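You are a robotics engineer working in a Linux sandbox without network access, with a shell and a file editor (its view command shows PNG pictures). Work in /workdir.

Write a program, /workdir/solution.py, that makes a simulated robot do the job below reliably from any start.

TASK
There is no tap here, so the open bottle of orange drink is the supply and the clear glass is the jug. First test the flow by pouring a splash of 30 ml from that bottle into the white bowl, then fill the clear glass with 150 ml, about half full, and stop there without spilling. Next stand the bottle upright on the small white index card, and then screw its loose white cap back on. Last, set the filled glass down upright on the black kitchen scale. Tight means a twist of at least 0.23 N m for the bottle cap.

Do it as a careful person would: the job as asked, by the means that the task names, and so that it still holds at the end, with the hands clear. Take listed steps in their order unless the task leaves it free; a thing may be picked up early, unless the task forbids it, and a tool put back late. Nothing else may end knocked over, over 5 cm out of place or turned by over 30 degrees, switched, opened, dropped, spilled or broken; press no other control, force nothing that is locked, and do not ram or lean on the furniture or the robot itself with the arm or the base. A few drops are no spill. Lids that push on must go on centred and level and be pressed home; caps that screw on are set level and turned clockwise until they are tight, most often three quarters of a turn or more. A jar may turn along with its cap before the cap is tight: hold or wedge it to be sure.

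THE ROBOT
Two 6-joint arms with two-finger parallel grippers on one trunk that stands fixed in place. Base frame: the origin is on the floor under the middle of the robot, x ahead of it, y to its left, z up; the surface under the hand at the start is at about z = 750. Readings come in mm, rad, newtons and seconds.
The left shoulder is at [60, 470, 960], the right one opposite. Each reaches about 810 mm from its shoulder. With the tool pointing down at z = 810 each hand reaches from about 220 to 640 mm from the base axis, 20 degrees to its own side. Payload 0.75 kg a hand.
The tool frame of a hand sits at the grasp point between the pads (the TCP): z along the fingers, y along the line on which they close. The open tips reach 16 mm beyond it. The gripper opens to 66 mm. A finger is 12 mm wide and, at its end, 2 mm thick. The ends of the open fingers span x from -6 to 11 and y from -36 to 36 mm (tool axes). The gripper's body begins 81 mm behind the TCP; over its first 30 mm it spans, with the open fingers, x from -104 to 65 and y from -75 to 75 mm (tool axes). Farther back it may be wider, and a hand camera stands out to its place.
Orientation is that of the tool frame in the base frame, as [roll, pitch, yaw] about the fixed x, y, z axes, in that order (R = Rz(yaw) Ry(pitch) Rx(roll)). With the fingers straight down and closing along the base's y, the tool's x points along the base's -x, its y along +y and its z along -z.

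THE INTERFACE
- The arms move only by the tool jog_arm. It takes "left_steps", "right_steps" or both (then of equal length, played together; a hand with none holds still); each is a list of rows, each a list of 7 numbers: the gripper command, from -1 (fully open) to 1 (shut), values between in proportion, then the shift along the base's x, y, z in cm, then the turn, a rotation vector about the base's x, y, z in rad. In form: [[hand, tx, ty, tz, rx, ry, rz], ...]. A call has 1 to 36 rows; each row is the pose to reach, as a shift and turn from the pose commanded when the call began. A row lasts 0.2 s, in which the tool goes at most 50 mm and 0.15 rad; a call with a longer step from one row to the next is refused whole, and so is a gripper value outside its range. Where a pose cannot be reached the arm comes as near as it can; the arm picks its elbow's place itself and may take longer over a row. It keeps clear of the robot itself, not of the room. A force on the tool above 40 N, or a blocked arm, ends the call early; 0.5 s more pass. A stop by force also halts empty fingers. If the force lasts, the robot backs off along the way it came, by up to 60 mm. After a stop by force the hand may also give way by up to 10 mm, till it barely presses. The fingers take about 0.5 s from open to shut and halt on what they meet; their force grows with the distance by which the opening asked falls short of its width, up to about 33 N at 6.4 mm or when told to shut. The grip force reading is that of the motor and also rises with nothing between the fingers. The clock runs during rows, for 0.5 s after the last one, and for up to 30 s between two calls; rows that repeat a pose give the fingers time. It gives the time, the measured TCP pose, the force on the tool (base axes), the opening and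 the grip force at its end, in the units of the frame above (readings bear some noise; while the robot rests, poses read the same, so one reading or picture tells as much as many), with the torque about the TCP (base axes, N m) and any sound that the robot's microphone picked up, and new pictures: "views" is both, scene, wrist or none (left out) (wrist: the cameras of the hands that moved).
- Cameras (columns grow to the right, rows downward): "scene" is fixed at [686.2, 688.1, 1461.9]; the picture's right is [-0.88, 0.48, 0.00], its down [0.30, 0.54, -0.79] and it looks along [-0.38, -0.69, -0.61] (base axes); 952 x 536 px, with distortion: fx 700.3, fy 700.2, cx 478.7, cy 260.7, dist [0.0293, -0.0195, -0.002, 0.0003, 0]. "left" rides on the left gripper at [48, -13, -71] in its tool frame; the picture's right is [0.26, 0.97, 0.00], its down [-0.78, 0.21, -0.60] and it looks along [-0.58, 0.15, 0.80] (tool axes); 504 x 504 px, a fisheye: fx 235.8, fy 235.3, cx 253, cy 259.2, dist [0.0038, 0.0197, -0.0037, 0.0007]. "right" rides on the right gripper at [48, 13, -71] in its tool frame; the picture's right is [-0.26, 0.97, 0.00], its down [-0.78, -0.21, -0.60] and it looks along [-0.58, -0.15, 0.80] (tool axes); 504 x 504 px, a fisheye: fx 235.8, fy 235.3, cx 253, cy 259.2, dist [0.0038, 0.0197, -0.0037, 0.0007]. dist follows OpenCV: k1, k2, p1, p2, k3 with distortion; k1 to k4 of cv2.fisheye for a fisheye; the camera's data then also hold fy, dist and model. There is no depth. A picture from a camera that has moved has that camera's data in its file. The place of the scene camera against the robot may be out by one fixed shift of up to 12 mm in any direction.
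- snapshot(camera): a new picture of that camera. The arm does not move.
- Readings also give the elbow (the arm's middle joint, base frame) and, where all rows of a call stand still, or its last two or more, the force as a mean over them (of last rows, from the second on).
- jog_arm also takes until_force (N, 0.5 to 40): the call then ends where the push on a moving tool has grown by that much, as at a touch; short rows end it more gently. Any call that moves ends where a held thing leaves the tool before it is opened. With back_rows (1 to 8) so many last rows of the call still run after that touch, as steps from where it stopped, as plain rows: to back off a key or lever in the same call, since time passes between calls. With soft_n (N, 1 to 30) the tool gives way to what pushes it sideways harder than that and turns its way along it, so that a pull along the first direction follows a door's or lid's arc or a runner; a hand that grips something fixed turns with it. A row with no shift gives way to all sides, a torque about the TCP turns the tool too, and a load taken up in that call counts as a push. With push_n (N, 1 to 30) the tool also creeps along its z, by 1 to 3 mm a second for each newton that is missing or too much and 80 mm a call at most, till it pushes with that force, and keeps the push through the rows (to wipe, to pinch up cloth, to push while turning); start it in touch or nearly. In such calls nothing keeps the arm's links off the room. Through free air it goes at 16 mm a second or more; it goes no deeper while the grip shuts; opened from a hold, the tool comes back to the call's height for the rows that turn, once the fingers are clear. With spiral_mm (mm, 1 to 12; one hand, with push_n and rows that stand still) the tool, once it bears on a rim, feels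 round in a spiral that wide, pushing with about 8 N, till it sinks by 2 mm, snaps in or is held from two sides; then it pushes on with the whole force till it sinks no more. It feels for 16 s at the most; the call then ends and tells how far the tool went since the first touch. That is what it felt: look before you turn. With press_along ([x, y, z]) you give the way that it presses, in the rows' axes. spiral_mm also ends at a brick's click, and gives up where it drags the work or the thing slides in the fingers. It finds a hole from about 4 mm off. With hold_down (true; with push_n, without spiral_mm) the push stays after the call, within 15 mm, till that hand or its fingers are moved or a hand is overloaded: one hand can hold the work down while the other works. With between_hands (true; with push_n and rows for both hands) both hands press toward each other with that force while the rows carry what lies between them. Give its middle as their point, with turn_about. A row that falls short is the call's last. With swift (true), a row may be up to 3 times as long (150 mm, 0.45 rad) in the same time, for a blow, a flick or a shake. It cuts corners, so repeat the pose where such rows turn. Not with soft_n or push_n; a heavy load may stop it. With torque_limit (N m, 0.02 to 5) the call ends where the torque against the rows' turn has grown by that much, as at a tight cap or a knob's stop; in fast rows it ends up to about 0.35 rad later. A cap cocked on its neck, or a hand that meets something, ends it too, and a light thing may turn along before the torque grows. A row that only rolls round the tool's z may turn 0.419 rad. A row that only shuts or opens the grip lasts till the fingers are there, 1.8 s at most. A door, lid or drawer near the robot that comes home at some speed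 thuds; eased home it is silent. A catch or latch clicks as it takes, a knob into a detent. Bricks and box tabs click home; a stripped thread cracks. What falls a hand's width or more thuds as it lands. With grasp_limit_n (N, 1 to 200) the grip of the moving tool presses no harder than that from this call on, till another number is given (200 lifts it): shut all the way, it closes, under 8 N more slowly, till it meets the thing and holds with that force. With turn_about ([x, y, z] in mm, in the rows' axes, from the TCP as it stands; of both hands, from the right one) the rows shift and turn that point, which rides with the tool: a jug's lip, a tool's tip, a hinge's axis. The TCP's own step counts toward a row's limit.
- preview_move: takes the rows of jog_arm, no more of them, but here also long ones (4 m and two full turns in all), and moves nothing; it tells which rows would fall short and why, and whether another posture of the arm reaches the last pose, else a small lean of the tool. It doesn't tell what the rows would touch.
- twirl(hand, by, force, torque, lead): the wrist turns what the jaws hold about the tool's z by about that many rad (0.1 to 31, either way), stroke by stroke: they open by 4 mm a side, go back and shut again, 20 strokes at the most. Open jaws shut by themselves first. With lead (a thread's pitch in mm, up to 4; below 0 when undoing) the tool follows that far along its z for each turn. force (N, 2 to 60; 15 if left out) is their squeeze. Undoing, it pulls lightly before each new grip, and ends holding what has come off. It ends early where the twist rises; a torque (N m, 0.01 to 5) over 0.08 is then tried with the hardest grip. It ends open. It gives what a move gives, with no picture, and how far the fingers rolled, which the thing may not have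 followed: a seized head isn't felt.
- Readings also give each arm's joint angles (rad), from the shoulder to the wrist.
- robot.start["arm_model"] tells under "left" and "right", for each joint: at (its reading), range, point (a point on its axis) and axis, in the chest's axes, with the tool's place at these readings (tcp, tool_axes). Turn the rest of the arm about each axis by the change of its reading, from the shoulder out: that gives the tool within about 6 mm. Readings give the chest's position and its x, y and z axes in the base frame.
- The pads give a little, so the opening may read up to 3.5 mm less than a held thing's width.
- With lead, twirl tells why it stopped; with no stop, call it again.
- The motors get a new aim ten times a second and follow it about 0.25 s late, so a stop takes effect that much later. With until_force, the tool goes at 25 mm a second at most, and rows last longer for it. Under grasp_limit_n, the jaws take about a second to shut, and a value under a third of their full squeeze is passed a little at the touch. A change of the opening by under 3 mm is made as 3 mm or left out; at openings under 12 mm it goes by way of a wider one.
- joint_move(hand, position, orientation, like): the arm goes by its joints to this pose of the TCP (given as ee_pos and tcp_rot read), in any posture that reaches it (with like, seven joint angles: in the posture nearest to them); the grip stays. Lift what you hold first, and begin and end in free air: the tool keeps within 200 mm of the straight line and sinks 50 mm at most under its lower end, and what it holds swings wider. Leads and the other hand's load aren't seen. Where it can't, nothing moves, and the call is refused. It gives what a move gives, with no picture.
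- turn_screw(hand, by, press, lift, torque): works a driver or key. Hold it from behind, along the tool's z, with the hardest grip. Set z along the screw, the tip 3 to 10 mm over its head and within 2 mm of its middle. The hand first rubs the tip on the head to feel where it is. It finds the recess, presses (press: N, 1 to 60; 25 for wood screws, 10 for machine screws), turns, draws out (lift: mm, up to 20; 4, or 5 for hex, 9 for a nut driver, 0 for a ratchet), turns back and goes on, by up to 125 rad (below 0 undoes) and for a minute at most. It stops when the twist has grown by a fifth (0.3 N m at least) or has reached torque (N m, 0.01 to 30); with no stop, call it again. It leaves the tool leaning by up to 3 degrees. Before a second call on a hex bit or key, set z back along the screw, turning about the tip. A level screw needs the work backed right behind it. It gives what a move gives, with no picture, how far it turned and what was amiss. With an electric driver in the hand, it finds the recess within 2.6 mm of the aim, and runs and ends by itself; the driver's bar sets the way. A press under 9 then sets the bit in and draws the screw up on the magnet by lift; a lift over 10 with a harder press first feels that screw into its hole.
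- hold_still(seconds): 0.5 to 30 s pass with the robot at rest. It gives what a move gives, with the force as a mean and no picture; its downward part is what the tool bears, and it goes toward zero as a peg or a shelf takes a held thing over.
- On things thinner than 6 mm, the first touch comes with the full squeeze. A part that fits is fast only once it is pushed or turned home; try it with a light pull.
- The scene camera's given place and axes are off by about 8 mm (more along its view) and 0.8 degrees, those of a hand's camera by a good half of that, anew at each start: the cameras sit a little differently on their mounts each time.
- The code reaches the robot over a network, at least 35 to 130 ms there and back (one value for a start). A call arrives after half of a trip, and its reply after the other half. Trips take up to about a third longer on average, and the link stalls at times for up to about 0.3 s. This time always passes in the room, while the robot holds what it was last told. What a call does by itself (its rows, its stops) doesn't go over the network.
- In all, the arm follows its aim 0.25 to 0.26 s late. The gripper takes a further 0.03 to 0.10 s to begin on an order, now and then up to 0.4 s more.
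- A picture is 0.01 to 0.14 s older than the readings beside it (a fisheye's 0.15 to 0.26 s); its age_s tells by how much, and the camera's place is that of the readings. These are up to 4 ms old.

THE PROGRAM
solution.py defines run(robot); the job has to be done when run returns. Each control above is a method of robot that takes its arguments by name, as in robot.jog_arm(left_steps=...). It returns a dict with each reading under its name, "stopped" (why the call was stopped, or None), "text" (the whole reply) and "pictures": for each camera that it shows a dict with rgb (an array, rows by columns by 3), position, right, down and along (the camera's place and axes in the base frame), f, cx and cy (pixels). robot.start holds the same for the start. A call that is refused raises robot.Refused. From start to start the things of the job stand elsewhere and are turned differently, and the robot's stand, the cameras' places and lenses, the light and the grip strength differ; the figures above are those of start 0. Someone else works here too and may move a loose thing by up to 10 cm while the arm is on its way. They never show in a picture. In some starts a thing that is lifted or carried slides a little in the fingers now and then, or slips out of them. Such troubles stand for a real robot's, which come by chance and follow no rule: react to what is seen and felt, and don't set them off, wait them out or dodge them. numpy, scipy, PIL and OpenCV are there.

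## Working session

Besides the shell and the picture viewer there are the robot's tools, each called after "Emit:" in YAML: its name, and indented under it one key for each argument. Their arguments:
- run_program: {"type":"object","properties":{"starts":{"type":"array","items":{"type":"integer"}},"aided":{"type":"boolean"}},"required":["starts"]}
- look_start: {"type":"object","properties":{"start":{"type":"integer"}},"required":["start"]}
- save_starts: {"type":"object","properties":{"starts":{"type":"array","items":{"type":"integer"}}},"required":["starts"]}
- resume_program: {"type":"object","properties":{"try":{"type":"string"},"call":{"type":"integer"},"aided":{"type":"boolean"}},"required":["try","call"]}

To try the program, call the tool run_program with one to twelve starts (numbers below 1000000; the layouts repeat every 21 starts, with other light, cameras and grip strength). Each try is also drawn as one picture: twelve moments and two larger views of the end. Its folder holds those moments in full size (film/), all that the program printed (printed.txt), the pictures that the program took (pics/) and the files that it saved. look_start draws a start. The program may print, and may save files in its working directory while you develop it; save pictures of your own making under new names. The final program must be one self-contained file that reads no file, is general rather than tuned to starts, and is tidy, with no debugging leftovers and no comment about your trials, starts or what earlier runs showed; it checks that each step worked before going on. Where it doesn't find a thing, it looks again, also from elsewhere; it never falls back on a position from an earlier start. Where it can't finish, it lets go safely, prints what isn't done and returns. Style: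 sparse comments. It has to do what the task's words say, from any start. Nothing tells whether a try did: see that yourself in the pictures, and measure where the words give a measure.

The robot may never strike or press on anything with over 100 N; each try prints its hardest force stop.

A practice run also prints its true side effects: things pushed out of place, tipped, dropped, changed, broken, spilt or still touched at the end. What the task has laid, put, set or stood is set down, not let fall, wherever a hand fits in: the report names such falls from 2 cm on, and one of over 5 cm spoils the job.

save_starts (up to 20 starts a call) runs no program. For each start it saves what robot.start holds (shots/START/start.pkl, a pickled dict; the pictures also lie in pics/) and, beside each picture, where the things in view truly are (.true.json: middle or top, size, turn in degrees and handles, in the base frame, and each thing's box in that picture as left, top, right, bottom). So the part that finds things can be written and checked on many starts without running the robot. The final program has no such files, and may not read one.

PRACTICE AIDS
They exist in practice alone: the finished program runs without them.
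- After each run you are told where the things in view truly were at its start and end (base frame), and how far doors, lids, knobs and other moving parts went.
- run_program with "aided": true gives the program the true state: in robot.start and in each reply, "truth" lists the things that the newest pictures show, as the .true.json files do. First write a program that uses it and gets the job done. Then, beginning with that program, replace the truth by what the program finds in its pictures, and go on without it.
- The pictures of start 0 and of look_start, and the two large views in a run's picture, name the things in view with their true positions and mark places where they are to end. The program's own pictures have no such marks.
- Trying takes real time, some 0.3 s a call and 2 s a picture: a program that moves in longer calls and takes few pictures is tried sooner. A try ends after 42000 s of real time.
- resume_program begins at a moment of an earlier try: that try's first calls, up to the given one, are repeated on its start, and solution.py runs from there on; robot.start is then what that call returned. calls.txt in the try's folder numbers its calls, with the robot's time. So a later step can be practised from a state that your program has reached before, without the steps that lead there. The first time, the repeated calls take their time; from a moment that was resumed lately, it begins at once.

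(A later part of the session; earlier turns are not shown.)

Emit:
run_program:
  starts: [4,20,12,11,9,1,8,7,0,25,19,2]
  aided: true

```text
start 4: the program ran to its end; ended at 838 s after 504 calls; force stops 0; side effects: none; picture: runs/024_start4/film.png
truly, at the start (base frame, mm): sports drink bottle middle [561.0, -68.0, 852.0], turned 3.0 degrees; cereal bowl middle [474.0, 212.0, 784.0], turned -2.0 degrees; tumbler middle [552.0, 79.0, 796.0], turned -87.0 degrees; index card middle [545.0, -216.0, 751.0], turned 94.0 degrees; kitchen scale middle [365.0, 20.0, 759.0], turned -90.0 degrees; kitchen scale tare button middle [279.0, -35.0, 769.0], slid to -0.0 (shut 0.0, open 2.0); bottle cap middle [430.0, -140.0, 757.0], turned -90.0 degrees
truly, at the end (base frame, mm): sports drink bottle middle [522.0, -166.0, 854.0], turned -7.0 degrees; cereal bowl middle [474.0, 212.0, 784.0], turned -2.0 degrees; tumbler middle [386.0, 28.0, 814.0], turned -92.0 degrees; index card middle [535.0, -192.0, 751.0], turned 94.0 degrees; kitchen scale middle [365.0, 20.0, 759.0], turned -90.0 degrees; bottle cap middle [522.0, -166.0, 952.0], turned -35.0 degrees; paracord offcut middle [571.0, -456.0, 752.0]; paracord offcut middle [566.0, 526.0, 752.0]; shaker lid middle [676.0, 236.0, 831.0], turned -52.0 degrees; pepper dial middle [676.0, 236.0, 830.0], turned to 90.0 degrees (shut 0.0, open 90.0); paracord middle [653.0, -315.0, 753.0]; pepper shaker middle [676.0, 236.0, 791.0], turned -52.0 degrees; shaker lid middle [706.0, 198.0, 831.0], turned -70.0 degrees; salt dial middle [707.0, 198.0, 830.0], turned to 0.0 degrees (shut 0.0, open 90.0)
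truly, parts that move: kitchen scale tare button slides from 0 (shut) to 2 (open) mm: -0 at the start, -0 to -0 on the way, -0 at the end; pepper dial turns from 0 (shut) to 90 (open) degrees: 90 at the start, 90 to 90 on the way, 90 at the end; salt dial turns from 0 (shut) to 90 (open) degrees: 0 at the start, 0 to 0 on the way, 0 at the end; left sunglasses arm turns from 0 (shut) to 82 (open) degrees: -0 at the start, -0 to -0 on the way, -0 at the end; right sunglasses arm turns from 0 (shut) to 90 (open) degrees: 0 at the start, 0 to 0 on the way, 0 at the end; spark wheel turns from 0 (shut) to 360 (open) degrees: 0 at the start, 0 to 0 on the way, 0 at the end; gas lever slides from 0 (shut) to 3 (open) mm: -0 at the start, -0 to -0 on the way, -0 at the end; green plunger slides from 0 (shut) to 4 (open) mm: -0 at the start, -0 to -0 on the way, -0 at the end

start 20: the program ran to its end; ended at 783 s after 495 calls; force stops 0; side effects: none; picture: runs/024_start20/film.png
truly, at the start (base frame, mm): sports drink bottle middle [496.0, -29.0, 852.0], turned -4.0 degrees; cereal bowl middle [384.0, 258.0, 784.0], turned -143.0 degrees; tumbler middle [515.0, 80.0, 796.0], turned 1.0 degrees; index card middle [473.0, -246.0, 751.0], turned 152.0 degrees; kitchen scale middle [315.0, 20.0, 759.0], turned -90.0 degrees; bottle cap middle [380.0, -140.0, 757.0], turned -90.0 degrees; kitchen scale tare button middle [229.0, -35.0, 769.0], slid to -0.0 (shut 0.0, open 2.0); shaker lid middle [627.0, 235.0, 831.0], turned -52.0 degrees; pepper dial middle [626.0, 236.0, 830.0], turned to 90.0 degrees (shut 0.0, open 90.0); paracord middle [580.0, 153.0, 753.0]; shaker lid middle [656.0, 198.0, 831.0], turned -70.0 degrees; salt dial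 middle [657.0, 198.0, 830.0], turned to 0.0 degrees (shut 0.0, open 90.0); pepper shaker middle [627.0, 235.0, 791.0], turned -52.0 degrees; salt shaker middle [656.0, 198.0, 791.0], turned -70.0 degrees
truly, at the end (base frame, mm): sports drink bottle middle [467.0, -219.0, 854.0], turned -10.0 degrees; cereal bowl middle [384.0, 258.0, 784.0], turned -143.0 degrees; tumbler middle [296.0, 5.0, 814.0], turned -19.0 degrees; index card middle [463.0, -216.0, 751.0], turned 150.0 degrees; kitchen scale middle [315.0, 20.0, 759.0], turned -90.0 degrees; bottle cap middle [467.0, -219.0, 952.0], turned -30.0 degrees; paracord offcut middle [521.0, -456.0, 752.0]; paracord offcut middle [516.0, 526.0, 752.0]; shaker lid middle [627.0, 235.0, 831.0], turned -52.0 degrees; pepper dial middle [626.0, 236.0, 830.0], turned to 90.0 degrees (shut 0.0, open 90.0); paracord middle [603.0, -315.0, 753.0]; pepper shaker middle [627.0, 235.0, 791.0], turned -52.0 degrees; shaker lid middle [656.0, 198.0, 831.0], turned -70.0 degrees; salt dial middle [657.0, 198.0, 830.0], turned to 0.0 degrees (shut 0.0, open 90.0); candle lid middle [750.0, -400.0, 791.0], turned -90.0 degrees; cord lock middle [585.0, -669.0, 756.0], turned -75.0 degrees
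truly, parts that move: kitchen scale tare button slides from 0 (shut) to 2 (open) mm: -0 at the start, -0 to -0 on the way, -0 at the end; pepper dial turns from 0 (shut) to 90 (open) degrees: 90 at the start, 90 to 90 on the way, 90 at the end; salt dial turns from 0 (shut) to 90 (open) degrees: 0 at the start, 0 to 0 on the way, 0 at the end; left sunglasses arm turns from 0 (shut) to 82 (open) degrees: -0 at the start, -0 to -0 on the way, -0 at the end; right sunglasses arm turns from 0 (shut) to 90 (open) degrees: 0 at the start, 0 to 0 on the way, 0 at the end

start 12: the program ran to its end; ended at 1184 s after 809 calls; force stops 2, the hardest at 40 N; side effects: none; picture: runs/024_start12/film.png
truly, at the start (base frame, mm): sports drink bottle middle [481.0, -28.0, 852.0], turned -91.0 degrees; cereal bowl middle [338.0, 252.0, 784.0], turned 100.0 degrees; tumbler middle [490.0, 94.0, 796.0], turned 102.0 degrees; index card middle [476.0, -255.0, 751.0], turned -44.0 degrees; kitchen scale middle [337.0, 27.0, 759.0], turned 0.0 degrees; kitchen scale tare button middle [392.0, -59.0, 769.0], slid to -0.0 (shut 0.0, open 2.0); bottle cap middle [380.0, -140.0, 757.0], turned -90.0 degrees
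truly, at the end (base frame, mm): sports drink bottle middle [448.0, -236.0, 854.0], turned -71.0 degrees; cereal bowl middle [338.0, 252.0, 784.0], turned 100.0 degrees; tumbler middle [490.0, 94.0, 796.0], turned 102.0 degrees; index card middle [465.0, -228.0, 751.0], turned -44.0 degrees; kitchen scale middle [337.0, 27.0, 759.0], turned 0.0 degrees; bottle cap middle [448.0, -236.0, 952.0], turned -6.0 degrees; paracord offcut middle [521.0, -456.0, 752.0]; paracord offcut middle [516.0, 526.0, 752.0]; shaker lid middle [627.0, 235.0, 831.0], turned -52.0 degrees; pepper dial middle [626.0, 236.0, 830.0], turned to 90.0 degrees (shut 0.0, open 90.0); paracord middle [603.0, -315.0, 753.0]; pepper shaker middle [627.0, 235.0, 791.0], turned -52.0 degrees; shaker lid middle [656.0, 198.0, 831.0], turned -70.0 degrees; salt dial middle [657.0, 198.0, 830.0], turned to 0.0 degrees (shut 0.0, open 90.0); candle lid middle [750.0, -400.0, 791.0], turned -90.0 degrees; cord lock middle [585.0, -669.0, 756.0], turned -75.0 degrees
truly, parts that move: kitchen scale tare button slides from 0 (shut) to 2 (open) mm: -0 at the start, -0 to -0 on the way, -0 at the end; pepper dial turns from 0 (shut) to 90 (open) degrees: 90 at the start, 90 to 90 on the way, 90 at the end; salt dial turns from 0 (shut) to 90 (open) degrees: 0 at the start, 0 to 0 on the way, 0 at the end; left sunglasses arm turns from 0 (shut) to 82 (open) degrees: -0 at the start, -0 to -0 on the way, -0 at the end; right sunglasses arm turns from 0 (shut) to 90 (open) degrees: 0 at the start, 0 to 0 on the way, 0 at the end
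ended by exception

start 11: the program ran to its end; ended at 883 s after 622 calls; force stops 0; side effects: orange drink/cap is still touched; picture: runs/024_start11/film.png
truly, at the start (base frame, mm): sports drink bottle middle [554.0, -6.0, 852.0], turned -169.0 degrees; cereal bowl middle [488.0, 333.0, 784.0], turned -19.0 degrees; tumbler middle [540.0, 90.0, 796.0], turned -90.0 degrees; index card middle [553.0, -183.0, 751.0], turned -96.0 degrees; kitchen scale middle [386.0, 69.0, 759.0], turned 171.0 degrees; kitchen scale tare button middle [344.0, 162.0, 769.0], slid to -0.0 (shut 0.0, open 2.0); bottle cap middle [430.0, -90.0, 757.0], turned -90.0 degrees; shaker lid middle [676.0, 286.0, 831.0], turned -52.0 degrees; pepper dial middle [676.0, 286.0, 830.0], turned to 90.0 degrees (shut 0.0, open 90.0); paracord middle [630.0, 203.0, 753.0]; shaker lid middle [706.0, 248.0, 831.0], turned -70.0 degrees; salt dial middle [707.0, 248.0, 830.0], turned to 0.0 degrees (shut 0.0, open 90.0); pepper shaker middle [676.0, 286.0, 791.0], turned -52.0 degrees; salt shaker middle [706.0, 248.0, 791.0], turned -70.0 degrees
truly, at the end (base frame, mm): sports drink bottle middle [555.0, -166.0, 854.0], turned 178.0 degrees; cereal bowl middle [488.0, 333.0, 784.0], turned -19.0 degrees; tumbler middle [540.0, 90.0, 796.0], turned -90.0 degrees; index card middle [554.0, -176.0, 751.0], turned -93.0 degrees; kitchen scale middle [386.0, 69.0, 759.0], turned 171.0 degrees; bottle cap middle [426.0, -90.0, 790.0], turned -87.0 degrees; kitchen scale tare button middle [344.0, 162.0, 769.0], slid to -0.0 (shut 0.0, open 2.0); paracord middle [653.0, -265.0, 753.0]; beaded sleeve middle [725.0, -201.0, 758.0], turned 130.0 degrees; lighter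 middle [729.0, -197.0, 758.0], turned 130.0 degrees; right sunglasses arm middle [761.0, -44.0, 773.0], turned to 0.0 degrees (shut 0.0, open 90.0); spark wheel middle [755.0, -172.0, 758.0], turned to 0.0 degrees (shut 0.0, open 360.0); paracord offcut middle [571.0, -406.0, 752.0]; paracord middle [630.0, 203.0, 753.0]; left sunglasses arm middle [746.0, 77.0, 773.0], turned to -0.0 degrees (shut 0.0, open 82.0); shaker lid middle [676.0, 286.0, 831.0], turned -52.0 degrees
truly, parts that move: kitchen scale tare button slides from 0 (shut) to 2 (open) mm: -0 at the start, -0 to -0 on the way, -0 at the end; pepper dial turns from 0 (shut) to 90 (open) degrees: 90 at the start, 90 to 90 on the way, 90 at the end; salt dial turns from 0 (shut) to 90 (open) degrees: 0 at the start, 0 to 0 on the way, 0 at the end; left sunglasses arm turns from 0 (shut) to 82 (open) degrees: -0 at the start, -0 to -0 on the way, -0 at the end; right sunglasses arm turns from 0 (shut) to 90 (open) degrees: 0 at the start, 0 to 0 on the way, 0 at the end; spark wheel turns from 0 (shut) to 360 (open) degrees: 0 at the start, 0 to 0 on the way, 0 at the end; black plunger slides from 0 (shut) to 4 (open) mm: -0 at the start, -0 to -0 on the way, -0 at the end
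ended by exception

start 9: the program ran to its end; ended at 876 s after 567 calls; force stops 1, the hardest at 40 N; side effects: none; picture: runs/024_start9/film.png
truly, at the start (base frame, mm): sports drink bottle middle [560.0, -40.0, 852.0], turned -90.0 degrees; cereal bowl middle [528.0, 340.0, 784.0], turned 87.0 degrees; tumbler middle [532.0, 61.0, 796.0], turned 6.0 degrees; index card middle [547.0, -183.0, 751.0], turned 100.0 degrees; kitchen scale middle [350.0, 84.0, 759.0], turned 160.0 degrees; kitchen scale tare button middle [328.0, 184.0, 769.0], slid to -0.0 (shut 0.0, open 2.0); bottle cap middle [430.0, -90.0, 757.0], turned -90.0 degrees
truly, at the end (base frame, mm): sports drink bottle middle [550.0, -171.0, 854.0], turned -96.0 degrees; cereal bowl middle [528.0, 340.0, 784.0], turned 87.0 degrees; tumbler middle [335.0, 72.0, 814.0], turned -4.0 degrees; index card middle [548.0, -182.0, 751.0], turned 101.0 degrees; kitchen scale middle [350.0, 84.0, 759.0], turned 160.0 degrees; bottle cap middle [550.0, -171.0, 952.0], turned -39.0 degrees; paracord offcut middle [571.0, -406.0, 752.0]; shaker lid middle [677.0, 285.0, 831.0], turned -52.0 degrees; pepper dial middle [676.0, 286.0, 830.0], turned to 90.0 degrees (shut 0.0, open 90.0); paracord offcut middle [566.0, 576.0, 752.0]; pepper shaker middle [677.0, 285.0, 791.0], turned -52.0 degrees; shaker lid middle [706.0, 248.0, 831.0], turned -70.0 degrees; salt dial middle [707.0, 248.0, 830.0], turned to 0.0 degrees (shut 0.0, open 90.0); kitchen scale tare button middle [328.0, 184.0, 769.0], slid to -0.0 (shut 0.0, open 2.0); paracord middle [653.0, -265.0, 753.0]; salt shaker middle [706.0, 248.0, 791.0], turned -70.0 degrees
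truly, parts that move: kitchen scale tare button slides from 0 (shut) to 2 (open) mm: -0 at the start, -0 to -0 on the way, -0 at the end; pepper dial turns from 0 (shut) to 90 (open) degrees: 90 at the start, 90 to 90 on the way, 90 at the end; salt dial turns from 0 (shut) to 90 (open) degrees: 0 at the start, 0 to 0 on the way, 0 at the end; left sunglasses arm turns from 0 (shut) to 82 (open) degrees: -0 at the start, -0 to -0 on the way, -0 at the end; right sunglasses arm turns from 0 (shut) to 90 (open) degrees: 0 at the start, 0 to 0 on the way, 0 at the end; spark wheel turns from 0 (shut) to 360 (open) degrees: 0 at the start, 0 to 0 on the way, 0 at the end

start 1: the program ran to its end; ended at 908 s after 695 calls; force stops 0; side effects: none; picture: runs/024_start1/film.png
truly, at the start (base frame, mm): sports drink bottle middle [504.0, -92.0, 852.0], turned 81.0 degrees; cereal bowl middle [391.0, 302.0, 784.0], turned -125.0 degrees; tumbler middle [512.0, 10.0, 796.0], turned -7.0 degrees; index card middle [480.0, -200.0, 751.0], turned -90.0 degrees; kitchen scale middle [332.0, 57.0, 759.0], turned -7.0 degrees; bottle cap middle [380.0, -140.0, 757.0], turned -90.0 degrees; kitchen scale tare button middle [377.0, -35.0, 769.0], slid to -0.0 (shut 0.0, open 2.0)
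truly, at the end (base frame, mm): sports drink bottle middle [477.0, -198.0, 854.0], turned 82.0 degrees; cereal bowl middle [391.0, 302.0, 784.0], turned -125.0 degrees; tumbler middle [512.0, 10.0, 796.0], turned -7.0 degrees; index card middle [477.0, -203.0, 751.0], turned -89.0 degrees; kitchen scale middle [332.0, 57.0, 759.0], turned -7.0 degrees; bottle cap middle [242.0, -70.0, 757.0], turned 152.0 degrees; kitchen scale tare button middle [377.0, -35.0, 769.0], slid to -0.0 (shut 0.0, open 2.0); paracord offcut middle [516.0, 526.0, 752.0]; shaker lid middle [627.0, 235.0, 831.0], turned -52.0 degrees; pepper dial middle [626.0, 236.0, 830.0], turned to 90.0 degrees (shut 0.0, open 90.0); paracord middle [580.0, 153.0, 753.0]; pepper shaker middle [627.0, 235.0, 791.0], turned -52.0 degrees; shaker lid middle [656.0, 198.0, 831.0], turned -70.0 degrees; salt dial middle [657.0, 198.0, 830.0], turned to 0.0 degrees (shut 0.0, open 90.0); paracord middle [603.0, -315.0, 753.0]
truly, parts that move: kitchen scale tare button slides from 0 (shut) to 2 (open) mm: -0 at the start, -0 to -0 on the way, -0 at the end; pepper dial turns from 0 (shut) to 90 (open) degrees: 90 at the start, 90 to 90 on the way, 90 at the end; salt dial turns from 0 (shut) to 90 (open) degrees: 0 at the start, 0 to 0 on the way, 0 at the end; left sunglasses arm turns from 0 (shut) to 82 (open) degrees: -0 at the start, -0 to -0 on the way, -0 at the end; right sunglasses arm turns from 0 (shut) to 90 (open) degrees: 0 at the start, 0 to 0 on the way, 0 at the end; spark wheel turns from 0 (shut) to 360 (open) degrees: 0 at the start, 0 to 0 on the way, 0 at the end; green plunger slides from 0 (shut) to 4 (open) mm: -0 at the start, -0 to -0 on the way, -0 at the end
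ended by exception

start 8: the program ran to its end; ended at 294 s after 156 calls; force stops 0; side effects: orange drink tipped; spilled 88 ml or g; something was spilt; picture: runs/024_start8/film.png
truly, at the start (base frame, mm): sports drink bottle middle [499.0, -95.0, 852.0], turned 1.0 degrees; cereal bowl middle [391.0, 320.0, 784.0], turned -108.0 degrees; tumbler middle [497.0, 17.0, 796.0], turned 162.0 degrees; index card middle [480.0, -200.0, 751.0], turned -90.0 degrees; kitchen scale middle [333.0, 32.0, 759.0], turned -4.0 degrees; bottle cap middle [380.0, -140.0, 757.0], turned -90.0 degrees; kitchen scale tare button middle [382.0, -58.0, 769.0], slid to -0.0 (shut 0.0, open 2.0); shaker lid middle [627.0, 235.0, 831.0], turned -52.0 degrees; pepper dial middle [626.0, 236.0, 830.0], turned to 90.0 degrees (shut 0.0, open 90.0); paracord middle [580.0, 153.0, 753.0]; shaker lid middle [656.0, 198.0, 831.0], turned -70.0 degrees; salt dial middle [657.0, 198.0, 830.0], turned to 0.0 degrees (shut 0.0, open 90.0); pepper shaker middle [627.0, 235.0, 791.0], turned -52.0 degrees; salt shaker middle [656.0, 198.0, 791.0], turned -70.0 degrees
truly, at the end (base frame, mm): sports drink bottle middle [461.0, 84.0, 795.0], turned -47.0 degrees; cereal bowl middle [391.0, 320.0, 784.0], turned -108.0 degrees; tumbler middle [497.0, 17.0, 796.0], turned 162.0 degrees; index card middle [480.0, -200.0, 751.0], turned -90.0 degrees; kitchen scale middle [333.0, 32.0, 759.0], turned -4.0 degrees; shaker lid middle [627.0, 235.0, 831.0], turned -52.0 degrees; pepper dial middle [626.0, 236.0, 830.0], turned to 90.0 degrees (shut 0.0, open 90.0); paracord offcut middle [521.0, -456.0, 752.0]; paracord offcut middle [516.0, 526.0, 752.0]; shaker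 lid middle [656.0, 198.0, 831.0], turned -70.0 degrees; salt dial middle [657.0, 198.0, 830.0], turned to 0.0 degrees (shut 0.0, open 90.0); pepper shaker middle [627.0, 235.0, 791.0], turned -52.0 degrees; paracord middle [603.0, -315.0, 753.0]; salt shaker middle [656.0, 198.0, 791.0], turned -70.0 degrees; paracord middle [580.0, 153.0, 753.0]; candle lid middle [750.0, -400.0, 791.0], turned -90.0 degrees
truly, parts that move: kitchen scale tare button slides from 0 (shut) to 2 (open) mm: -0 at the start, -0 to -0 on the way, -0 at the end; pepper dial turns from 0 (shut) to 90 (open) degrees: 90 at the start, 90 to 90 on the way, 90 at the end; salt dial turns from 0 (shut) to 90 (open) degrees: 0 at the start, 0 to 0 on the way, 0 at the end; black plunger slides from 0 (shut) to 4 (open) mm: -0 at the start, -0 to -0 on the way, -0 at the end; left sunglasses arm turns from 0 (shut) to 82 (open) degrees: -0 at the start, -0 to -0 on the way, -0 at the end; right sunglasses arm turns from 0 (shut) to 90 (open) degrees: 0 at the start, 0 to 0 on the way, 0 at the end; gas lever slides from 0 (shut) to 3 (open) mm: -0 at the start, -0 to -0 on the way, -0 at the end; spark wheel turns from 0 (shut) to 360 (open) degrees: 0 at the start, 0 to 0 on the way, 0 at the end
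ended by exception

start 7: the program ran to its end; ended at 518 s after 349 calls; force stops 0; side effects: orange drink/cap is still touched; picture: runs/024_start7/film.png
truly, at the start (base frame, mm): sports drink bottle middle [543.0, 34.0, 852.0], turned 25.0 degrees; cereal bowl middle [447.0, 344.0, 784.0], turned -22.0 degrees; tumbler middle [543.0, 183.0, 796.0], turned 89.0 degrees; index card middle [532.0, -135.0, 751.0], turned 3.0 degrees; kitchen scale middle [345.0, 102.0, 759.0], turned 84.0 degrees; kitchen scale tare button middle [436.0, 147.0, 769.0], slid to -0.0 (shut 0.0, open 2.0); black plunger middle [624.0, -571.0, 756.0], slid to -0.0 (shut 0.0, open 4.0); cord lock middle [635.0, -569.0, 756.0], turned -75.0 degrees; bottle cap middle [430.0, -40.0, 757.0], turned -90.0 degrees
truly, at the end (base frame, mm): sports drink bottle middle [535.0, -134.0, 854.0], turned 27.0 degrees; cereal bowl middle [447.0, 344.0, 784.0], turned -22.0 degrees; tumbler middle [543.0, 183.0, 796.0], turned 89.0 degrees; index card middle [530.0, -135.0, 751.0], turned 4.0 degrees; kitchen scale middle [345.0, 102.0, 759.0], turned 84.0 degrees; bottle cap middle [452.0, -424.0, 1091.0], turned -106.0 degrees; shaker lid middle [676.0, 336.0, 831.0], turned -52.0 degrees; pepper dial middle [676.0, 336.0, 830.0], turned to 90.0 degrees (shut 0.0, open 90.0); paracord offcut middle [571.0, -356.0, 752.0]; shaker lid middle [706.0, 298.0, 831.0], turned -70.0 degrees; salt dial middle [707.0, 298.0, 830.0], turned to 0.0 degrees (shut 0.0, open 90.0); pepper shaker middle [676.0, 336.0, 791.0], turned -52.0 degrees; cord lock middle [635.0, -569.0, 756.0], turned -75.0 degrees; paracord offcut middle [566.0, 626.0, 752.0]; salt shaker middle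 [706.0, 298.0, 791.0], turned -70.0 degrees; paracord middle [630.0, 253.0, 753.0]
truly, parts that move: kitchen scale tare button slides from 0 (shut) to 2 (open) mm: -0 at the start, -0 to -0 on the way, -0 at the end; black plunger slides from 0 (shut) to 4 (open) mm: -0 at the start, -0 to -0 on the way, -0 at the end; pepper dial turns from 0 (shut) to 90 (open) degrees: 90 at the start, 90 to 90 on the way, 90 at the end; salt dial turns from 0 (shut) to 90 (open) degrees: 0 at the start, 0 to 0 on the way, 0 at the end; left sunglasses arm turns from 0 (shut) to 82 (open) degrees: -0 at the start, -0 to -0 on the way, -0 at the end; right sunglasses arm turns from 0 (shut) to 90 (open) degrees: 0 at the start, 0 to 0 on the way, 0 at the end; gas lever slides from 0 (shut) to 3 (open) mm: -0 at the start, -0 to -0 on the way, -0 at the end
ended by exception

start 0: the program ran to its end; ended at 924 s after 626 calls; force stops 0; side effects: none; picture: runs/024_start0/film.png
truly, at the start (base frame, mm): sports drink bottle middle [488.0, 10.0, 852.0], turned -11.0 degrees; cereal bowl middle [384.0, 306.0, 784.0], turned 13.0 degrees; tumbler middle [500.0, 110.0, 796.0], turned 180.0 degrees; index card middle [471.0, -206.0, 751.0], turned 90.0 degrees; kitchen scale middle [314.0, 36.0, 759.0], turned 92.0 degrees; bottle cap middle [380.0, -90.0, 757.0], turned -90.0 degrees; kitchen scale tare button middle [398.0, 94.0, 769.0], slid to -0.0 (shut 0.0, open 2.0)
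truly, at the end (base frame, mm): sports drink bottle middle [469.0, -213.0, 854.0], turned -39.0 degrees; cereal bowl middle [384.0, 306.0, 784.0], turned 13.0 degrees; tumbler middle [308.0, 24.0, 814.0], turned 164.0 degrees; index card middle [470.0, -206.0, 751.0], turned 90.0 degrees; kitchen scale middle [314.0, 36.0, 759.0], turned 92.0 degrees; bottle cap middle [469.0, -213.0, 952.0], turned -56.0 degrees; paracord offcut middle [521.0, -406.0, 752.0]; shaker lid middle [626.0, 286.0, 831.0], turned -52.0 degrees; pepper dial middle [626.0, 286.0, 830.0], turned to 90.0 degrees (shut 0.0, open 90.0); shaker lid middle [656.0, 248.0, 831.0], turned -70.0 degrees; salt dial middle [657.0, 248.0, 830.0], turned to 0.0 degrees (shut 0.0, open 90.0); pepper shaker middle [626.0, 286.0, 791.0], turned -52.0 degrees; black plunger middle [574.0, -621.0, 756.0], slid to -0.0 (shut 0.0, open 4.0); paracord middle [603.0, -265.0, 753.0]; cord lock middle [585.0, -619.0, 756.0], turned -75.0 degrees; salt shaker middle [656.0, 248.0, 791.0], turned -70.0 degrees
truly, parts that move: kitchen scale tare button slides from 0 (shut) to 2 (open) mm: -0 at the start, -0 to -0 on the way, -0 at the end; black plunger slides from 0 (shut) to 4 (open) mm: -0 at the start, -0 to -0 on the way, -0 at the end; pepper dial turns from 0 (shut) to 90 (open) degrees: 90 at the start, 90 to 90 on the way, 90 at the end; salt dial turns from 0 (shut) to 90 (open) degrees: 0 at the start, 0 to 0 on the way, 0 at the end; left sunglasses arm turns from 0 (shut) to 82 (open) degrees: -0 at the start, -0 to -0 on the way, -0 at the end; right sunglasses arm turns from 0 (shut) to 90 (open) degrees: 0 at the start, 0 to 0 on the way, 0 at the end; gas lever slides from 0 (shut) to 3 (open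) mm: -0 at the start, -0 to -0 on the way, -0 at the end; spark wheel turns from 0 (shut) to 360 (open) degrees: 0 at the start, 0 to 0 on the way, 0 at the end

start 25: the program ran to its end; ended at 562 s after 379 calls; force stops 2, the hardest at 40 N; side effects: orange drink/cap is still touched; picture: runs/024_start25/film.png
truly, at the start (base frame, mm): sports drink bottle middle [561.0, -68.0, 852.0], turned 3.0 degrees; cereal bowl middle [474.0, 212.0, 784.0], turned -2.0 degrees; tumbler middle [552.0, 79.0, 796.0], turned -87.0 degrees; index card middle [545.0, -216.0, 751.0], turned 93.0 degrees; kitchen scale middle [365.0, 20.0, 759.0], turned -90.0 degrees; kitchen scale tare button middle [279.0, -35.0, 769.0], slid to -0.0 (shut 0.0, open 2.0); bottle cap middle [430.0, -140.0, 757.0], turned -90.0 degrees
truly, at the end (base frame, mm): sports drink bottle middle [521.0, -170.0, 854.0], turned -2.0 degrees; cereal bowl middle [474.0, 212.0, 784.0], turned -2.0 degrees; tumbler middle [552.0, 79.0, 796.0], turned -87.0 degrees; index card middle [533.0, -189.0, 751.0], turned 88.0 degrees; kitchen scale middle [365.0, 20.0, 759.0], turned -90.0 degrees; bottle cap middle [448.0, -433.0, 1093.0], turned -122.0 degrees; paracord offcut middle [571.0, -456.0, 752.0]; paracord offcut middle [566.0, 526.0, 752.0]; shaker lid middle [677.0, 235.0, 831.0], turned -52.0 degrees; pepper dial middle [676.0, 236.0, 830.0], turned to 90.0 degrees (shut 0.0, open 90.0); paracord middle [653.0, -315.0, 753.0]; pepper shaker middle [677.0, 235.0, 791.0], turned -52.0 degrees; shaker lid middle [706.0, 198.0, 831.0], turned -70.0 degrees; salt dial middle [707.0, 198.0, 830.0], turned to 0.0 degrees (shut 0.0, open 90.0)
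truly, parts that move: kitchen scale tare button slides from 0 (shut) to 2 (open) mm: -0 at the start, -0 to -0 on the way, -0 at the end; pepper dial turns from 0 (shut) to 90 (open) degrees: 90 at the start, 90 to 90 on the way, 90 at the end; salt dial turns from 0 (shut) to 90 (open) degrees: 0 at the start, 0 to 0 on the way, 0 at the end; left sunglasses arm turns from 0 (shut) to 82 (open) degrees: -0 at the start, -0 to -0 on the way, -0 at the end; right sunglasses arm turns from 0 (shut) to 90 (open) degrees: 0 at the start, 0 to 0 on the way, 0 at the end; gas lever slides from 0 (shut) to 3 (open) mm: -0 at the start, -0 to -0 on the way, -0 at the end; spark wheel turns from 0 (shut) to 360 (open) degrees: 0 at the start, 0 to 0 on the way, 0 at the end; green plunger slides from 0 (shut) to 4 (open) mm: -0 at the start, -0 to -0 on the way, -0 at the end
ended by exception

start 19: the program ran to its end; ended at 637 s after 420 calls; force stops 1, the hardest at 40 N; side effects: none; picture: runs/024_start19/film.png
truly, at the start (base frame, mm): sports drink bottle middle [491.0, 7.0, 852.0], turned -10.0 degrees; cereal bowl middle [420.0, 397.0, 784.0], turned 93.0 degrees; tumbler middle [499.0, 132.0, 796.0], turned -137.0 degrees; index card middle [480.0, -149.0, 751.0], turned 93.0 degrees; kitchen scale middle [331.0, 129.0, 759.0], turned 0.0 degrees; shaker lid middle [627.0, 335.0, 831.0], turned -52.0 degrees; bottle cap middle [380.0, -40.0, 757.0], turned -90.0 degrees; pepper dial middle [626.0, 336.0, 830.0], turned to 90.0 degrees (shut 0.0, open 90.0); kitchen scale tare button middle [387.0, 43.0, 769.0], slid to -0.0 (shut 0.0, open 2.0); shaker lid middle [656.0, 298.0, 831.0], turned -70.0 degrees; salt dial middle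 [657.0, 298.0, 830.0], turned to 0.0 degrees (shut 0.0, open 90.0); paracord middle [580.0, 253.0, 753.0]; pepper shaker middle [627.0, 335.0, 791.0], turned -52.0 degrees; salt shaker middle [656.0, 298.0, 791.0], turned -70.0 degrees; left sunglasses arm middle [696.0, 126.0, 773.0], turned to -0.0 degrees (shut 0.0, open 82.0)
truly, at the end (base frame, mm): sports drink bottle middle [482.0, -160.0, 854.0], turned -16.0 degrees; cereal bowl middle [420.0, 397.0, 784.0], turned 93.0 degrees; tumbler middle [499.0, 132.0, 796.0], turned -137.0 degrees; index card middle [480.0, -149.0, 751.0], turned 93.0 degrees; kitchen scale middle [331.0, 129.0, 759.0], turned 0.0 degrees; shaker lid middle [627.0, 335.0, 831.0], turned -52.0 degrees; pepper dial middle [626.0, 336.0, 830.0], turned to 90.0 degrees (shut 0.0, open 90.0); paracord offcut middle [521.0, -356.0, 752.0]; shaker lid middle [656.0, 298.0, 831.0], turned -70.0 degrees; salt dial middle [657.0, 298.0, 830.0], turned to 0.0 degrees (shut 0.0, open 90.0); pepper shaker middle [627.0, 335.0, 791.0], turned -52.0 degrees; paracord middle [603.0, -215.0, 753.0]; bottle cap middle [386.0, -449.0, 757.0], turned -15.0 degrees; salt shaker middle [656.0, 298.0, 791.0], turned -70.0 degrees; paracord offcut middle [516.0, 626.0, 752.0]; paracord middle [580.0, 253.0, 753.0]
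truly, parts that move: pepper dial turns from 0 (shut) to 90 (open) degrees: 90 at the start, 90 to 90 on the way, 90 at the end; kitchen scale tare button slides from 0 (shut) to 2 (open) mm: -0 at the start, -0 to -0 on the way, -0 at the end; salt dial turns from 0 (shut) to 90 (open) degrees: 0 at the start, 0 to 0 on the way, 0 at the end; left sunglasses arm turns from 0 (shut) to 82 (open) degrees: -0 at the start, -0 to -0 on the way, -0 at the end; right sunglasses arm turns from 0 (shut) to 90 (open) degrees: 0 at the start, 0 to 0 on the way, 0 at the end; spark wheel turns from 0 (shut) to 360 (open) degrees: 0 at the start, 0 to 0 on the way, 0 at the end; gas lever slides from 0 (shut) to 3 (open) mm: -0 at the start, -0 to -0 on the way, -0 at the end; black plunger slides from 0 (shut) to 4 (open) mm: -0 at the start, -0 to -0 on the way, -0 at the end
ended by exception

start 2: the program ran to its end; ended at 295 s after 177 calls; force stops 0; side effects: orange drink is still touched; orange drink/cap is still touched; picture: runs/024_start2/film.png
truly, at the start (base frame, mm): sports drink bottle middle [493.0, -27.0, 852.0], turned 30.0 degrees; cereal bowl middle [347.0, 347.0, 784.0], turned -168.0 degrees; tumbler middle [488.0, 177.0, 796.0], turned -16.0 degrees; index card middle [496.0, -176.0, 751.0], turned -75.0 degrees; kitchen scale middle [340.0, 73.0, 759.0], turned 0.0 degrees; bottle cap middle [380.0, -90.0, 757.0], turned -90.0 degrees; kitchen scale tare button middle [395.0, -13.0, 769.0], slid to -0.0 (shut 0.0, open 2.0)
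truly, at the end (base frame, mm): sports drink bottle middle [496.0, -172.0, 856.0], turned 19.0 degrees; cereal bowl middle [347.0, 347.0, 784.0], turned -168.0 degrees; tumbler middle [488.0, 177.0, 796.0], turned -16.0 degrees; index card middle [496.0, -176.0, 751.0], turned -75.0 degrees; kitchen scale middle [340.0, 73.0, 759.0], turned 0.0 degrees; bottle cap middle [481.0, -58.0, 1009.0], turned -116.0 degrees; paracord middle [603.0, -265.0, 753.0]; kitchen scale tare button middle [395.0, -13.0, 769.0], slid to -0.0 (shut 0.0, open 2.0); beaded sleeve middle [675.0, -201.0, 758.0], turned 130.0 degrees; lighter middle [679.0, -197.0, 758.0], turned 130.0 degrees; gas lever middle [698.0, -171.0, 758.0], slid to -0.0 (shut 0.0, open 3.0); spark wheel middle [705.0, -172.0, 758.0], turned to 0.0 degrees (shut 0.0, open 360.0); right sunglasses arm middle [711.0, -44.0, 773.0], turned to 0.0 degrees (shut 0.0, open 90.0); paracord offcut middle [521.0, -406.0, 752.0]; candle lid middle [750.0, -350.0, 791.0], turned -90.0 degrees; bottle cap middle [833.0, -117.0, 950.0], turned -110.0 degrees
truly, parts that move: kitchen scale tare button slides from 0 (shut) to 2 (open) mm: -0 at the start, -0 to -0 on the way, -0 at the end; black plunger slides from 0 (shut) to 4 (open) mm: -0 at the start, -0 to -0 on the way, -0 at the end; pepper dial turns from 0 (shut) to 90 (open) degrees: 90 at the start, 90 to 90 on the way, 90 at the end; salt dial turns from 0 (shut) to 90 (open) degrees: 0 at the start, 0 to 0 on the way, 0 at the end; left sunglasses arm turns from 0 (shut) to 82 (open) degrees: -0 at the start, -0 to -0 on the way, -0 at the end; right sunglasses arm turns from 0 (shut) to 90 (open) degrees: 0 at the start, 0 to 0 on the way, 0 at the end; gas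 lever slides from 0 (shut) to 3 (open) mm: -0 at the start, -0 to -0 on the way, -0 at the end; spark wheel turns from 0 (shut) to 360 (open) degrees: 0 at the start, 0 to 0 on the way, 0 at the end
ended by exception
```

```bash
cd /workdir; for s in 12 11 1 8 7 25 19 2; do echo "== $s"; grep -a "TROUBLE\|STOP\|SHORT\|SEATED\|DRAW" runs/024_start$s/log.txt | cut -c1-170 | head -24; tail -n 4 runs/024_start$s/log.txt | cut -c1-200; done
```

```text
== 12
DRAW far 829.05 true 835.96 -> 805.71 moved [-12.  28.   0.] yaw 0.0
SEATED (4, 0) 21 cap[447,-218,955]y-150t1 bottle[447,-218,854]y-102t0
TROUBLE Slid seat_cap the cap did not go onto the neck
NOT SEATED (-4, 0) cap[450,-216,975]y-150t2 bottle[451,-220,854]y-98t0
SEATED (0, 2) 66 cap[458,-219,956]y-149t4 bottle[456,-220,855]y-95t1
SEATED (1, -2) 106 cap[456,-223,955]y-146t1 bottle[454,-224,855]y-92t1
SEATED (0, 0) 99 cap[462,-230,956]y-142t3 bottle[456,-231,856]y-83t3
STOP 1076.0 tighten_cap stopped in row 5 (right hand): the force on the tool passed its limit at 40 N (the readings are from after the
STOP 1134.9 tighten_cap stopped in row 6 (right hand): the force on the tool passed its limit at 40 N (the readings are from after the
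TROUBLE Trouble tighten_cap joint_move was refused: it found no way there; nothing moved
TROUBLE Trouble tighten_cap the cap did not get tight
    raise Trouble('the cap did not get tight')
<run_path>.Trouble: the cap did not get tight

real minutes 34.83
== 11
DRAW far 808.47 true 818.4 -> 812.22 moved [-1.  7.  0.] yaw 0.0
TROUBLE Slid seat_cap the cap did not go onto the neck
NOT SEATED (4, 0) cap[564,-167,974]y-127t9 bottle[548,-170,855]y178t3
SEATED (-4, 0) 22 cap[557,-165,957]y-128t1 bottle[551,-168,856]y178t4
SEATED (0, 2) 21 cap[560,-163,958]y-128t1 bottle[552,-167,856]y178t5
TROUBLE Slid seat_cap the cap did not go onto the neck
NOT SEATED (1, -2) cap[551,-165,975]y-127t4 bottle[551,-169,855]y178t1
TROUBLE Slid seat_cap the cap did not go onto the neck
NOT SEATED (0, 0) cap[565,-167,975]y-128t7 bottle[555,-166,854]y178t0
TROUBLE Trouble put_back the right hand cannot reach [429.0, -99.0, 807.0]
    raise Trouble(f'the {self.name} hand cannot reach {np.round(p).tolist()}')
<run_path>.Trouble: the right hand cannot reach [429.0, -99.0, 807.0]

real minutes 26.29
== 1
DRAW far 779.34 true 790.64 -> 790.64 moved [0. 0. 0.] yaw 0.0
TROUBLE Slid seat_cap the cap did not go onto the neck
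NOT SEATED (4, 0) cap[489,-193,979]y-118t10 bottle[480,-198,855]y82t1
TROUBLE Slid seat_cap the cap did not go onto the neck
NOT SEATED (-4, 0) cap[483,-192,982]y-118t14 bottle[482,-196,854]y82t0
SEATED (0, 2) 43 cap[475,-195,968]y-118t14 bottle[482,-196,854]y82t1
TROUBLE Slid seat_cap the cap did not go onto the neck
NOT SEATED (1, -2) cap[479,-196,979]y-118t15 bottle[480,-196,855]y82t1
SEATED (0, 0) 55 cap[463,-193,968]y-119t13 bottle[480,-196,855]y82t1
TROUBLE Lost tighten_cap the cap is not on the bottle
SHORT take_cap row 4 (row 4: the arm would meet the robot's body; short by 3.0 mm and 0.0 rad)
SHORT take_cap row 2 (row 2: the arm would meet the robot's body; short by 10.0 mm and 0.0 rad)
SHORT take_cap row 2 (row 2: the arm would meet the robot's body; short by 6.0 mm and 0.0 rad)
TROUBLE Trouble take_cap the right arm was stopped: row 2 (row 2: the arm would meet the robot's body; short by 6.0 mm and 0.0 rad)
    raise Trouble(f'the {self.name} arm was stopped: {stopped}')
<run_path>.Trouble: the right arm was stopped: row 2 (row 2: the arm would meet the robot's body; short by 6.0 mm and 0.0 rad)

real minutes 28.35
== 8
STOP 58.3 pour stopped in row 20 (left hand): the held thing left the tool; the commanded pose is now the measured one
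TROUBLE Lost pour the left hand lost what it held
STOP 160.2 pour stopped in row 2 (left hand): the held thing left the tool; the commanded pose is now the measured one
TROUBLE Lost pour the left hand lost what it held
STOP 227.9 watch_glass stopped in row 3 (left hand): the held thing left the tool; the commanded pose is now the measured one
TROUBLE Lost pour the left hand lost what it held
TROUBLE Trouble survey the bottle was not found
    raise Trouble(f'the {shape.name} was not found')
<run_path>.Trouble: the bottle was not found

real minutes 8.19
== 7
DRAW far 781.31 true 767.48 -> 767.48 moved [0. 0. 0.] yaw 0.0
SEATED (4, 0) 37 cap[544,-127,964]y-98t5 bottle[538,-131,855]y24t3
TROUBLE Slid seat_cap the cap did not go onto the neck
NOT SEATED (-4, 0) cap[548,-127,978]y-98t10 bottle[535,-134,854]y27t0
TROUBLE Trouble survey the bottle was not found
    try: _sc(self, R); log('SEATED', b, len(NCALL) - n, told('cap', 'bottle'))
    raise Trouble(f'the {shape.name} was not found')
<run_path>.Trouble: the bottle was not found

real minutes 14.16
== 25
STOP 39.7 hoist_bottle stopped in row 13 (left hand): the force on the tool passed its limit at 40 N (the readings are from after the
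STOP 42.2 hoist_bottle stopped in row 5 (left hand): the force on the tool passed its limit at 40 N (the readings are from after the 
DRAW far 827.5 true 840.27 -> 815.97 moved [-11.  22.   0.] yaw 1.0
SEATED (4, 0) 24 cap[526,-163,955]y-124t2 bottle[526,-165,855]y-2t1
SEATED (-4, 0) 21 cap[526,-164,957]y-124t3 bottle[524,-168,855]y-2t2
TROUBLE Slid seat_cap the cap did not go onto the neck
NOT SEATED (0, 2) cap[522,-161,979]y-122t9 bottle[521,-169,854]y-2t1
TROUBLE Trouble survey the bottle was not found
    try: _sc(self, R); log('SEATED', b, len(NCALL) - n, told('cap', 'bottle'))
    raise Trouble(f'the {shape.name} was not found')
<run_path>.Trouble: the bottle was not found

real minutes 14.77
== 19
DRAW far 729.08 true 748.04 -> 748.04 moved [0. 0. 0.] yaw 0.0
SEATED (4, 0) 19 cap[486,-143,955]y-130t1 bottle[486,-145,855]y-15t1
SEATED (-4, 0) 109 cap[485,-145,955]y-130t1 bottle[485,-146,855]y-15t1
SEATED (0, 2) 22 cap[488,-143,956]y-129t2 bottle[487,-146,855]y-15t2
SEATED (1, -2) 23 cap[487,-143,956]y-129t2 bottle[487,-146,855]y-15t2
STOP 479.9 cap_bottle stopped in row 5 (right hand): the force on the tool passed its limit at 40 N (the readings are from after the
STOP 487.3 survey stopped in row 3 (left hand): the held thing left the tool; the commanded pose is now the measured one
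TROUBLE Lost survey the right hand lost what it held
STOP 488.1 hands_off stopped (left hand): the held thing left the tool; the commanded pose is now the measured one
TROUBLE Trouble take_cap the cap could not be approached
    raise Trouble(f'the {shape.name} could not be approached')
<run_path>.Trouble: the cap could not be approached

real minutes 19.48
== 2
DRAW far 775.01 true 779.48 -> 779.48 moved [0. 0. 0.] yaw 0.0
TROUBLE Trouble seat_cap the right hand cannot reach [481.0, -50.0, 1024.0]
TROUBLE Trouble hands_off the right hand cannot reach [481.0, -50.0, 1064.0]
    raise Trouble(f'the {self.name} hand cannot reach {np.round(p).tolist()}')
<run_path>.Trouble: the right hand cannot reach [481.0, -50.0, 1064.0]

real minutes 7.25
```

```bash
cd /workdir && for s in 4 20 9 0; do echo "== $s"; grep -a "TROUBLE\|STOP\|SHORT\|SEATED\|DRAW" runs/024_start$s/log.txt | cut -c1-130 | head -24; done; echo; grep -a "TRIAL\|neck_under\|relaxed\|SEATED\|ring-cap" runs/024_start12/log.txt | cut -c1-170 | head -40
```

```text
== 4
DRAW far 826.21 true 840.13 -> 814.2 moved [-11.  24.   0.] yaw 0.0
SEATED (4, 0) 37 cap[533,-154,957]y-122t5 bottle[527,-159,856]y-1t4
SEATED (-4, 0) 21 cap[524,-162,955]y-122t1 bottle[523,-163,854]y-2t1
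SEATED (0, 2) 22 cap[525,-161,955]y-122t1 bottle[525,-162,854]y-2t1
SEATED (1, -2) 22 cap[527,-160,955]y-122t1 bottle[526,-162,855]y-2t1
SEATED (0, 0) 21 cap[527,-160,956]y-123t2 bottle[526,-163,855]y-2t2
== 20
DRAW far 830.9 true 826.65 -> 795.18 moved [-11.  30.   0.] yaw 0.0
SEATED (4, 0) 35 cap[468,-219,956]y-113t3 bottle[463,-219,855]y-13t3
SEATED (-4, 0) 54 cap[464,-221,955]y-113t1 bottle[463,-221,855]y-12t1
SEATED (0, 2) 22 cap[466,-220,955]y-113t1 bottle[465,-220,854]y-11t1
SEATED (1, -2) 34 cap[468,-219,955]y-113t1 bottle[467,-219,855]y-10t1
SEATED (0, 0) 21 cap[468,-219,955]y-112t1 bottle[467,-219,854]y-10t0
== 9
STOP 55.8 hoist_bottle stopped in row 3 (left hand): the force on the tool passed its limit at 40 N (the readings are from after t
DRAW far 802.59 true 814.68 -> 814.68 moved [0. 0. 0.] yaw 0.0
TROUBLE Slid seat_cap the cap did not go onto the neck
NOT SEATED (4, 0) cap[550,-173,973]y-130t7 bottle[539,-178,854]y-97t0
SEATED (-4, 0) 22 cap[543,-175,955]y-130t1 bottle[543,-176,855]y-97t1
SEATED (0, 2) 19 cap[547,-171,955]y-129t1 bottle[546,-173,855]y-96t1
SEATED (1, -2) 21 cap[549,-171,955]y-129t0 bottle[548,-172,854]y-95t0
SEATED (0, 0) 34 cap[551,-169,955]y-128t0 bottle[551,-170,854]y-95t0
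== 0
DRAW far 781.94 true 791.27 -> 791.27 moved [0. 0. 0.] yaw 0.0
SEATED (4, 0) 108 cap[477,-204,956]y-129t5 bottle[474,-206,855]y-23t2
TROUBLE Slid seat_cap the cap did not go onto the neck
NOT SEATED (-4, 0) cap[472,-207,973]y-130t2 bottle[471,-208,854]y-24t0
SEATED (0, 2) 21 cap[472,-208,955]y-129t1 bottle[472,-208,854]y-24t0
SEATED (1, -2) 35 cap[474,-207,955]y-129t1 bottle[474,-208,854]y-23t1
SEATED (0, 0) 21 cap[475,-207,955]y-129t1 bottle[475,-208,855]y-23t1

TRIAL (4, 0)
  ring-cap [ -1.2   0.4 -39.7] true [  1.    0.  -46.5]
  relaxed z 970.58 true [ 3.1 -4.4] cap[440,-215,964]y-149t8 bottle[443,-216,854]y-102t0
  neck_under moved [ 3.1 -1.1] miss [3.4 0.2] true [ 3.1 -4.4] z 970.72 cap[440,-215,964]y-149t8 bottle[443,-216,854]y-102t0
  relaxed z 962.85 true [ 0.  -3.6] cap[447,-218,955]y-150t1 bottle[447,-218,854]y-102t0
SEATED (4, 0) 21 cap[447,-218,955]y-150t1 bottle[447,-218,854]y-102t0
TRIAL (-4, 0)
  ring-cap [  1.8  -0.6 -44.2] true [  3.   -1.  -45.5]
  relaxed z 970.05 true [ 8.2 -5.8] cap[439,-217,963]y-149t7 bottle[447,-219,854]y-102t0
  neck_under moved [0.  0.7] miss [6.3 0.4] true [ 8.2 -5.8] z 969.6 cap[439,-217,963]y-149t7 bottle[447,-219,854]y-102t0
  relaxed z 971.49 true [ 1.3 -5.9] cap[446,-217,964]y-150t2 bottle[447,-219,854]y-102t0
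  relaxed z 969.24 true [11.4 -5.4] cap[437,-215,963]y-150t7 bottle[448,-218,854]y-102t0
  neck_under moved [0. 0.] miss [ 9.8 -1.5] true [11.4 -5.4] z 969.61 cap[437,-215,963]y-150t7 bottle[448,-218,854]y-102t0
  relaxed z 972.45 true [ 0.4 -7.4] cap[446,-217,964]y-150t2 bottle[446,-219,854]y-102t0
  relaxed z 969.56 true [ 6.1 -5.4] cap[441,-218,963]y-150t7 bottle[447,-219,854]y-101t0
  neck_under moved [1.5 3. ] miss [6.3 3. ] true [ 6.1 -5.4] z 969.36 cap[441,-218,963]y-150t7 bottle[447,-219,854]y-101t0
  relaxed z 972.14 true [-1.  -4.8] cap[449,-218,964]y-150t3 bottle[448,-218,855]y-101t1
  relaxed z 969.47 true [ 8.9 -8.9] cap[440,-213,964]y-149t7 bottle[448,-219,854]y-101t0
  neck_under moved [0. 0.] miss [ 8.4 -0.7] true [ 8.9 -8.9] z 969.72 cap[440,-213,964]y-149t7 bottle[448,-219,854]y-101t0
  relaxed z 972.74 true [-1.1 -9.9] cap[449,-214,965]y-150t3 bottle[447,-219,854]y-100t0
  relaxed z 969.59 true [13.1 -9.5] cap[436,-212,963]y-150t8 bottle[448,-219,854]y-100t0
  neck_under moved [ 0. -0.] miss [11.  -0.9] true [13.1 -9.5] z 969.14 cap[436,-212,963]y-150t8 bottle[448,-219,854]y-100t0
  relaxed z 972.1 true [ 1.9 -9.6] cap[447,-214,965]y-150t2 bottle[448,-219,854]y-100t0
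  relaxed z 969.26 true [ 11.3 -10.3] cap[439,-211,964]y-149t7 bottle[449,-219,854]y-100t0
  neck_under moved [0. 0.] miss [10.  -1.8] true [ 11.3 -10.3] z 970.06 cap[439,-211,964]y-149t7 bottle[449,-219,854]y-100t0
  relaxed z 972.37 true [ 6.6 -7. ] cap[447,-217,965]y-150t3 bottle[453,-221,855]y-99t3
  relaxed z 970.77 true [ 8.6 -7.2] cap[442,-215,964]y-149t7 bottle[450,-219,854]y-99t0
  neck_under moved [0. 0.] miss [5.6 0.3] true [ 8.6 -7.2] z 970.93 cap[442,-215,964]y-149t7 bottle[450,-219,854]y-99t0
  relaxed z 971.72 true [ 2.9 -8.8] cap[448,-215,964]y-150t2 bottle[450,-220,854]y-99t0
  relaxed z 968.94 true [12.1 -9.5] cap[439,-212,963]y-149t8 bottle[450,-219,854]y-99t0
  neck_under moved [ 0.  -0.1] miss [ 9.4 -0.6] true [12.1 -9.5] z 968.68 cap[439,-212,963]y-149t8 bottle[450,-219,854]y-99t0
  relaxed z 971.94 true [ 1.5 -7.2] cap[450,-217,965]y-150t2 bottle[451,-220,854]y-98t0
NOT SEATED (-4, 0) cap[450,-216,975]y-150t2 bottle[451,-220,854]y-98t0
TRIAL (0, 2)
  ring-cap [ -8.1   0.8 -37.7] true [ -6.    0.  -40.5]
  relaxed z 968.51 true [ 7.4 -6.5] cap[446,-216,963]y-149t10 bottle[453,-219,855]y-98t1
  neck_under moved [0.  0.6] miss [ 3.4 -2.3] true [ 7.4 -6.5] z 969.03 cap[446,-216,963]y-149t10 bottle[453,-219,855]y-98t1
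  relaxed z 971.35 true [ 1.3 -6.6] cap[455,-217,964]y-150t5 bottle[456,-219,855]y-98t3
  relaxed z 968.53 true [ 9.4 -6.3] cap[445,-216,963]y-149t11 bottle[454,-219,855]y-98t1
  neck_under moved [ 0. -0.] miss [ 4.3 -2.4] true [ 9.4 -6.3] z 968.64 cap[445,-216,963]y-149t11 bottle[454,-219,855]y-98t1
```

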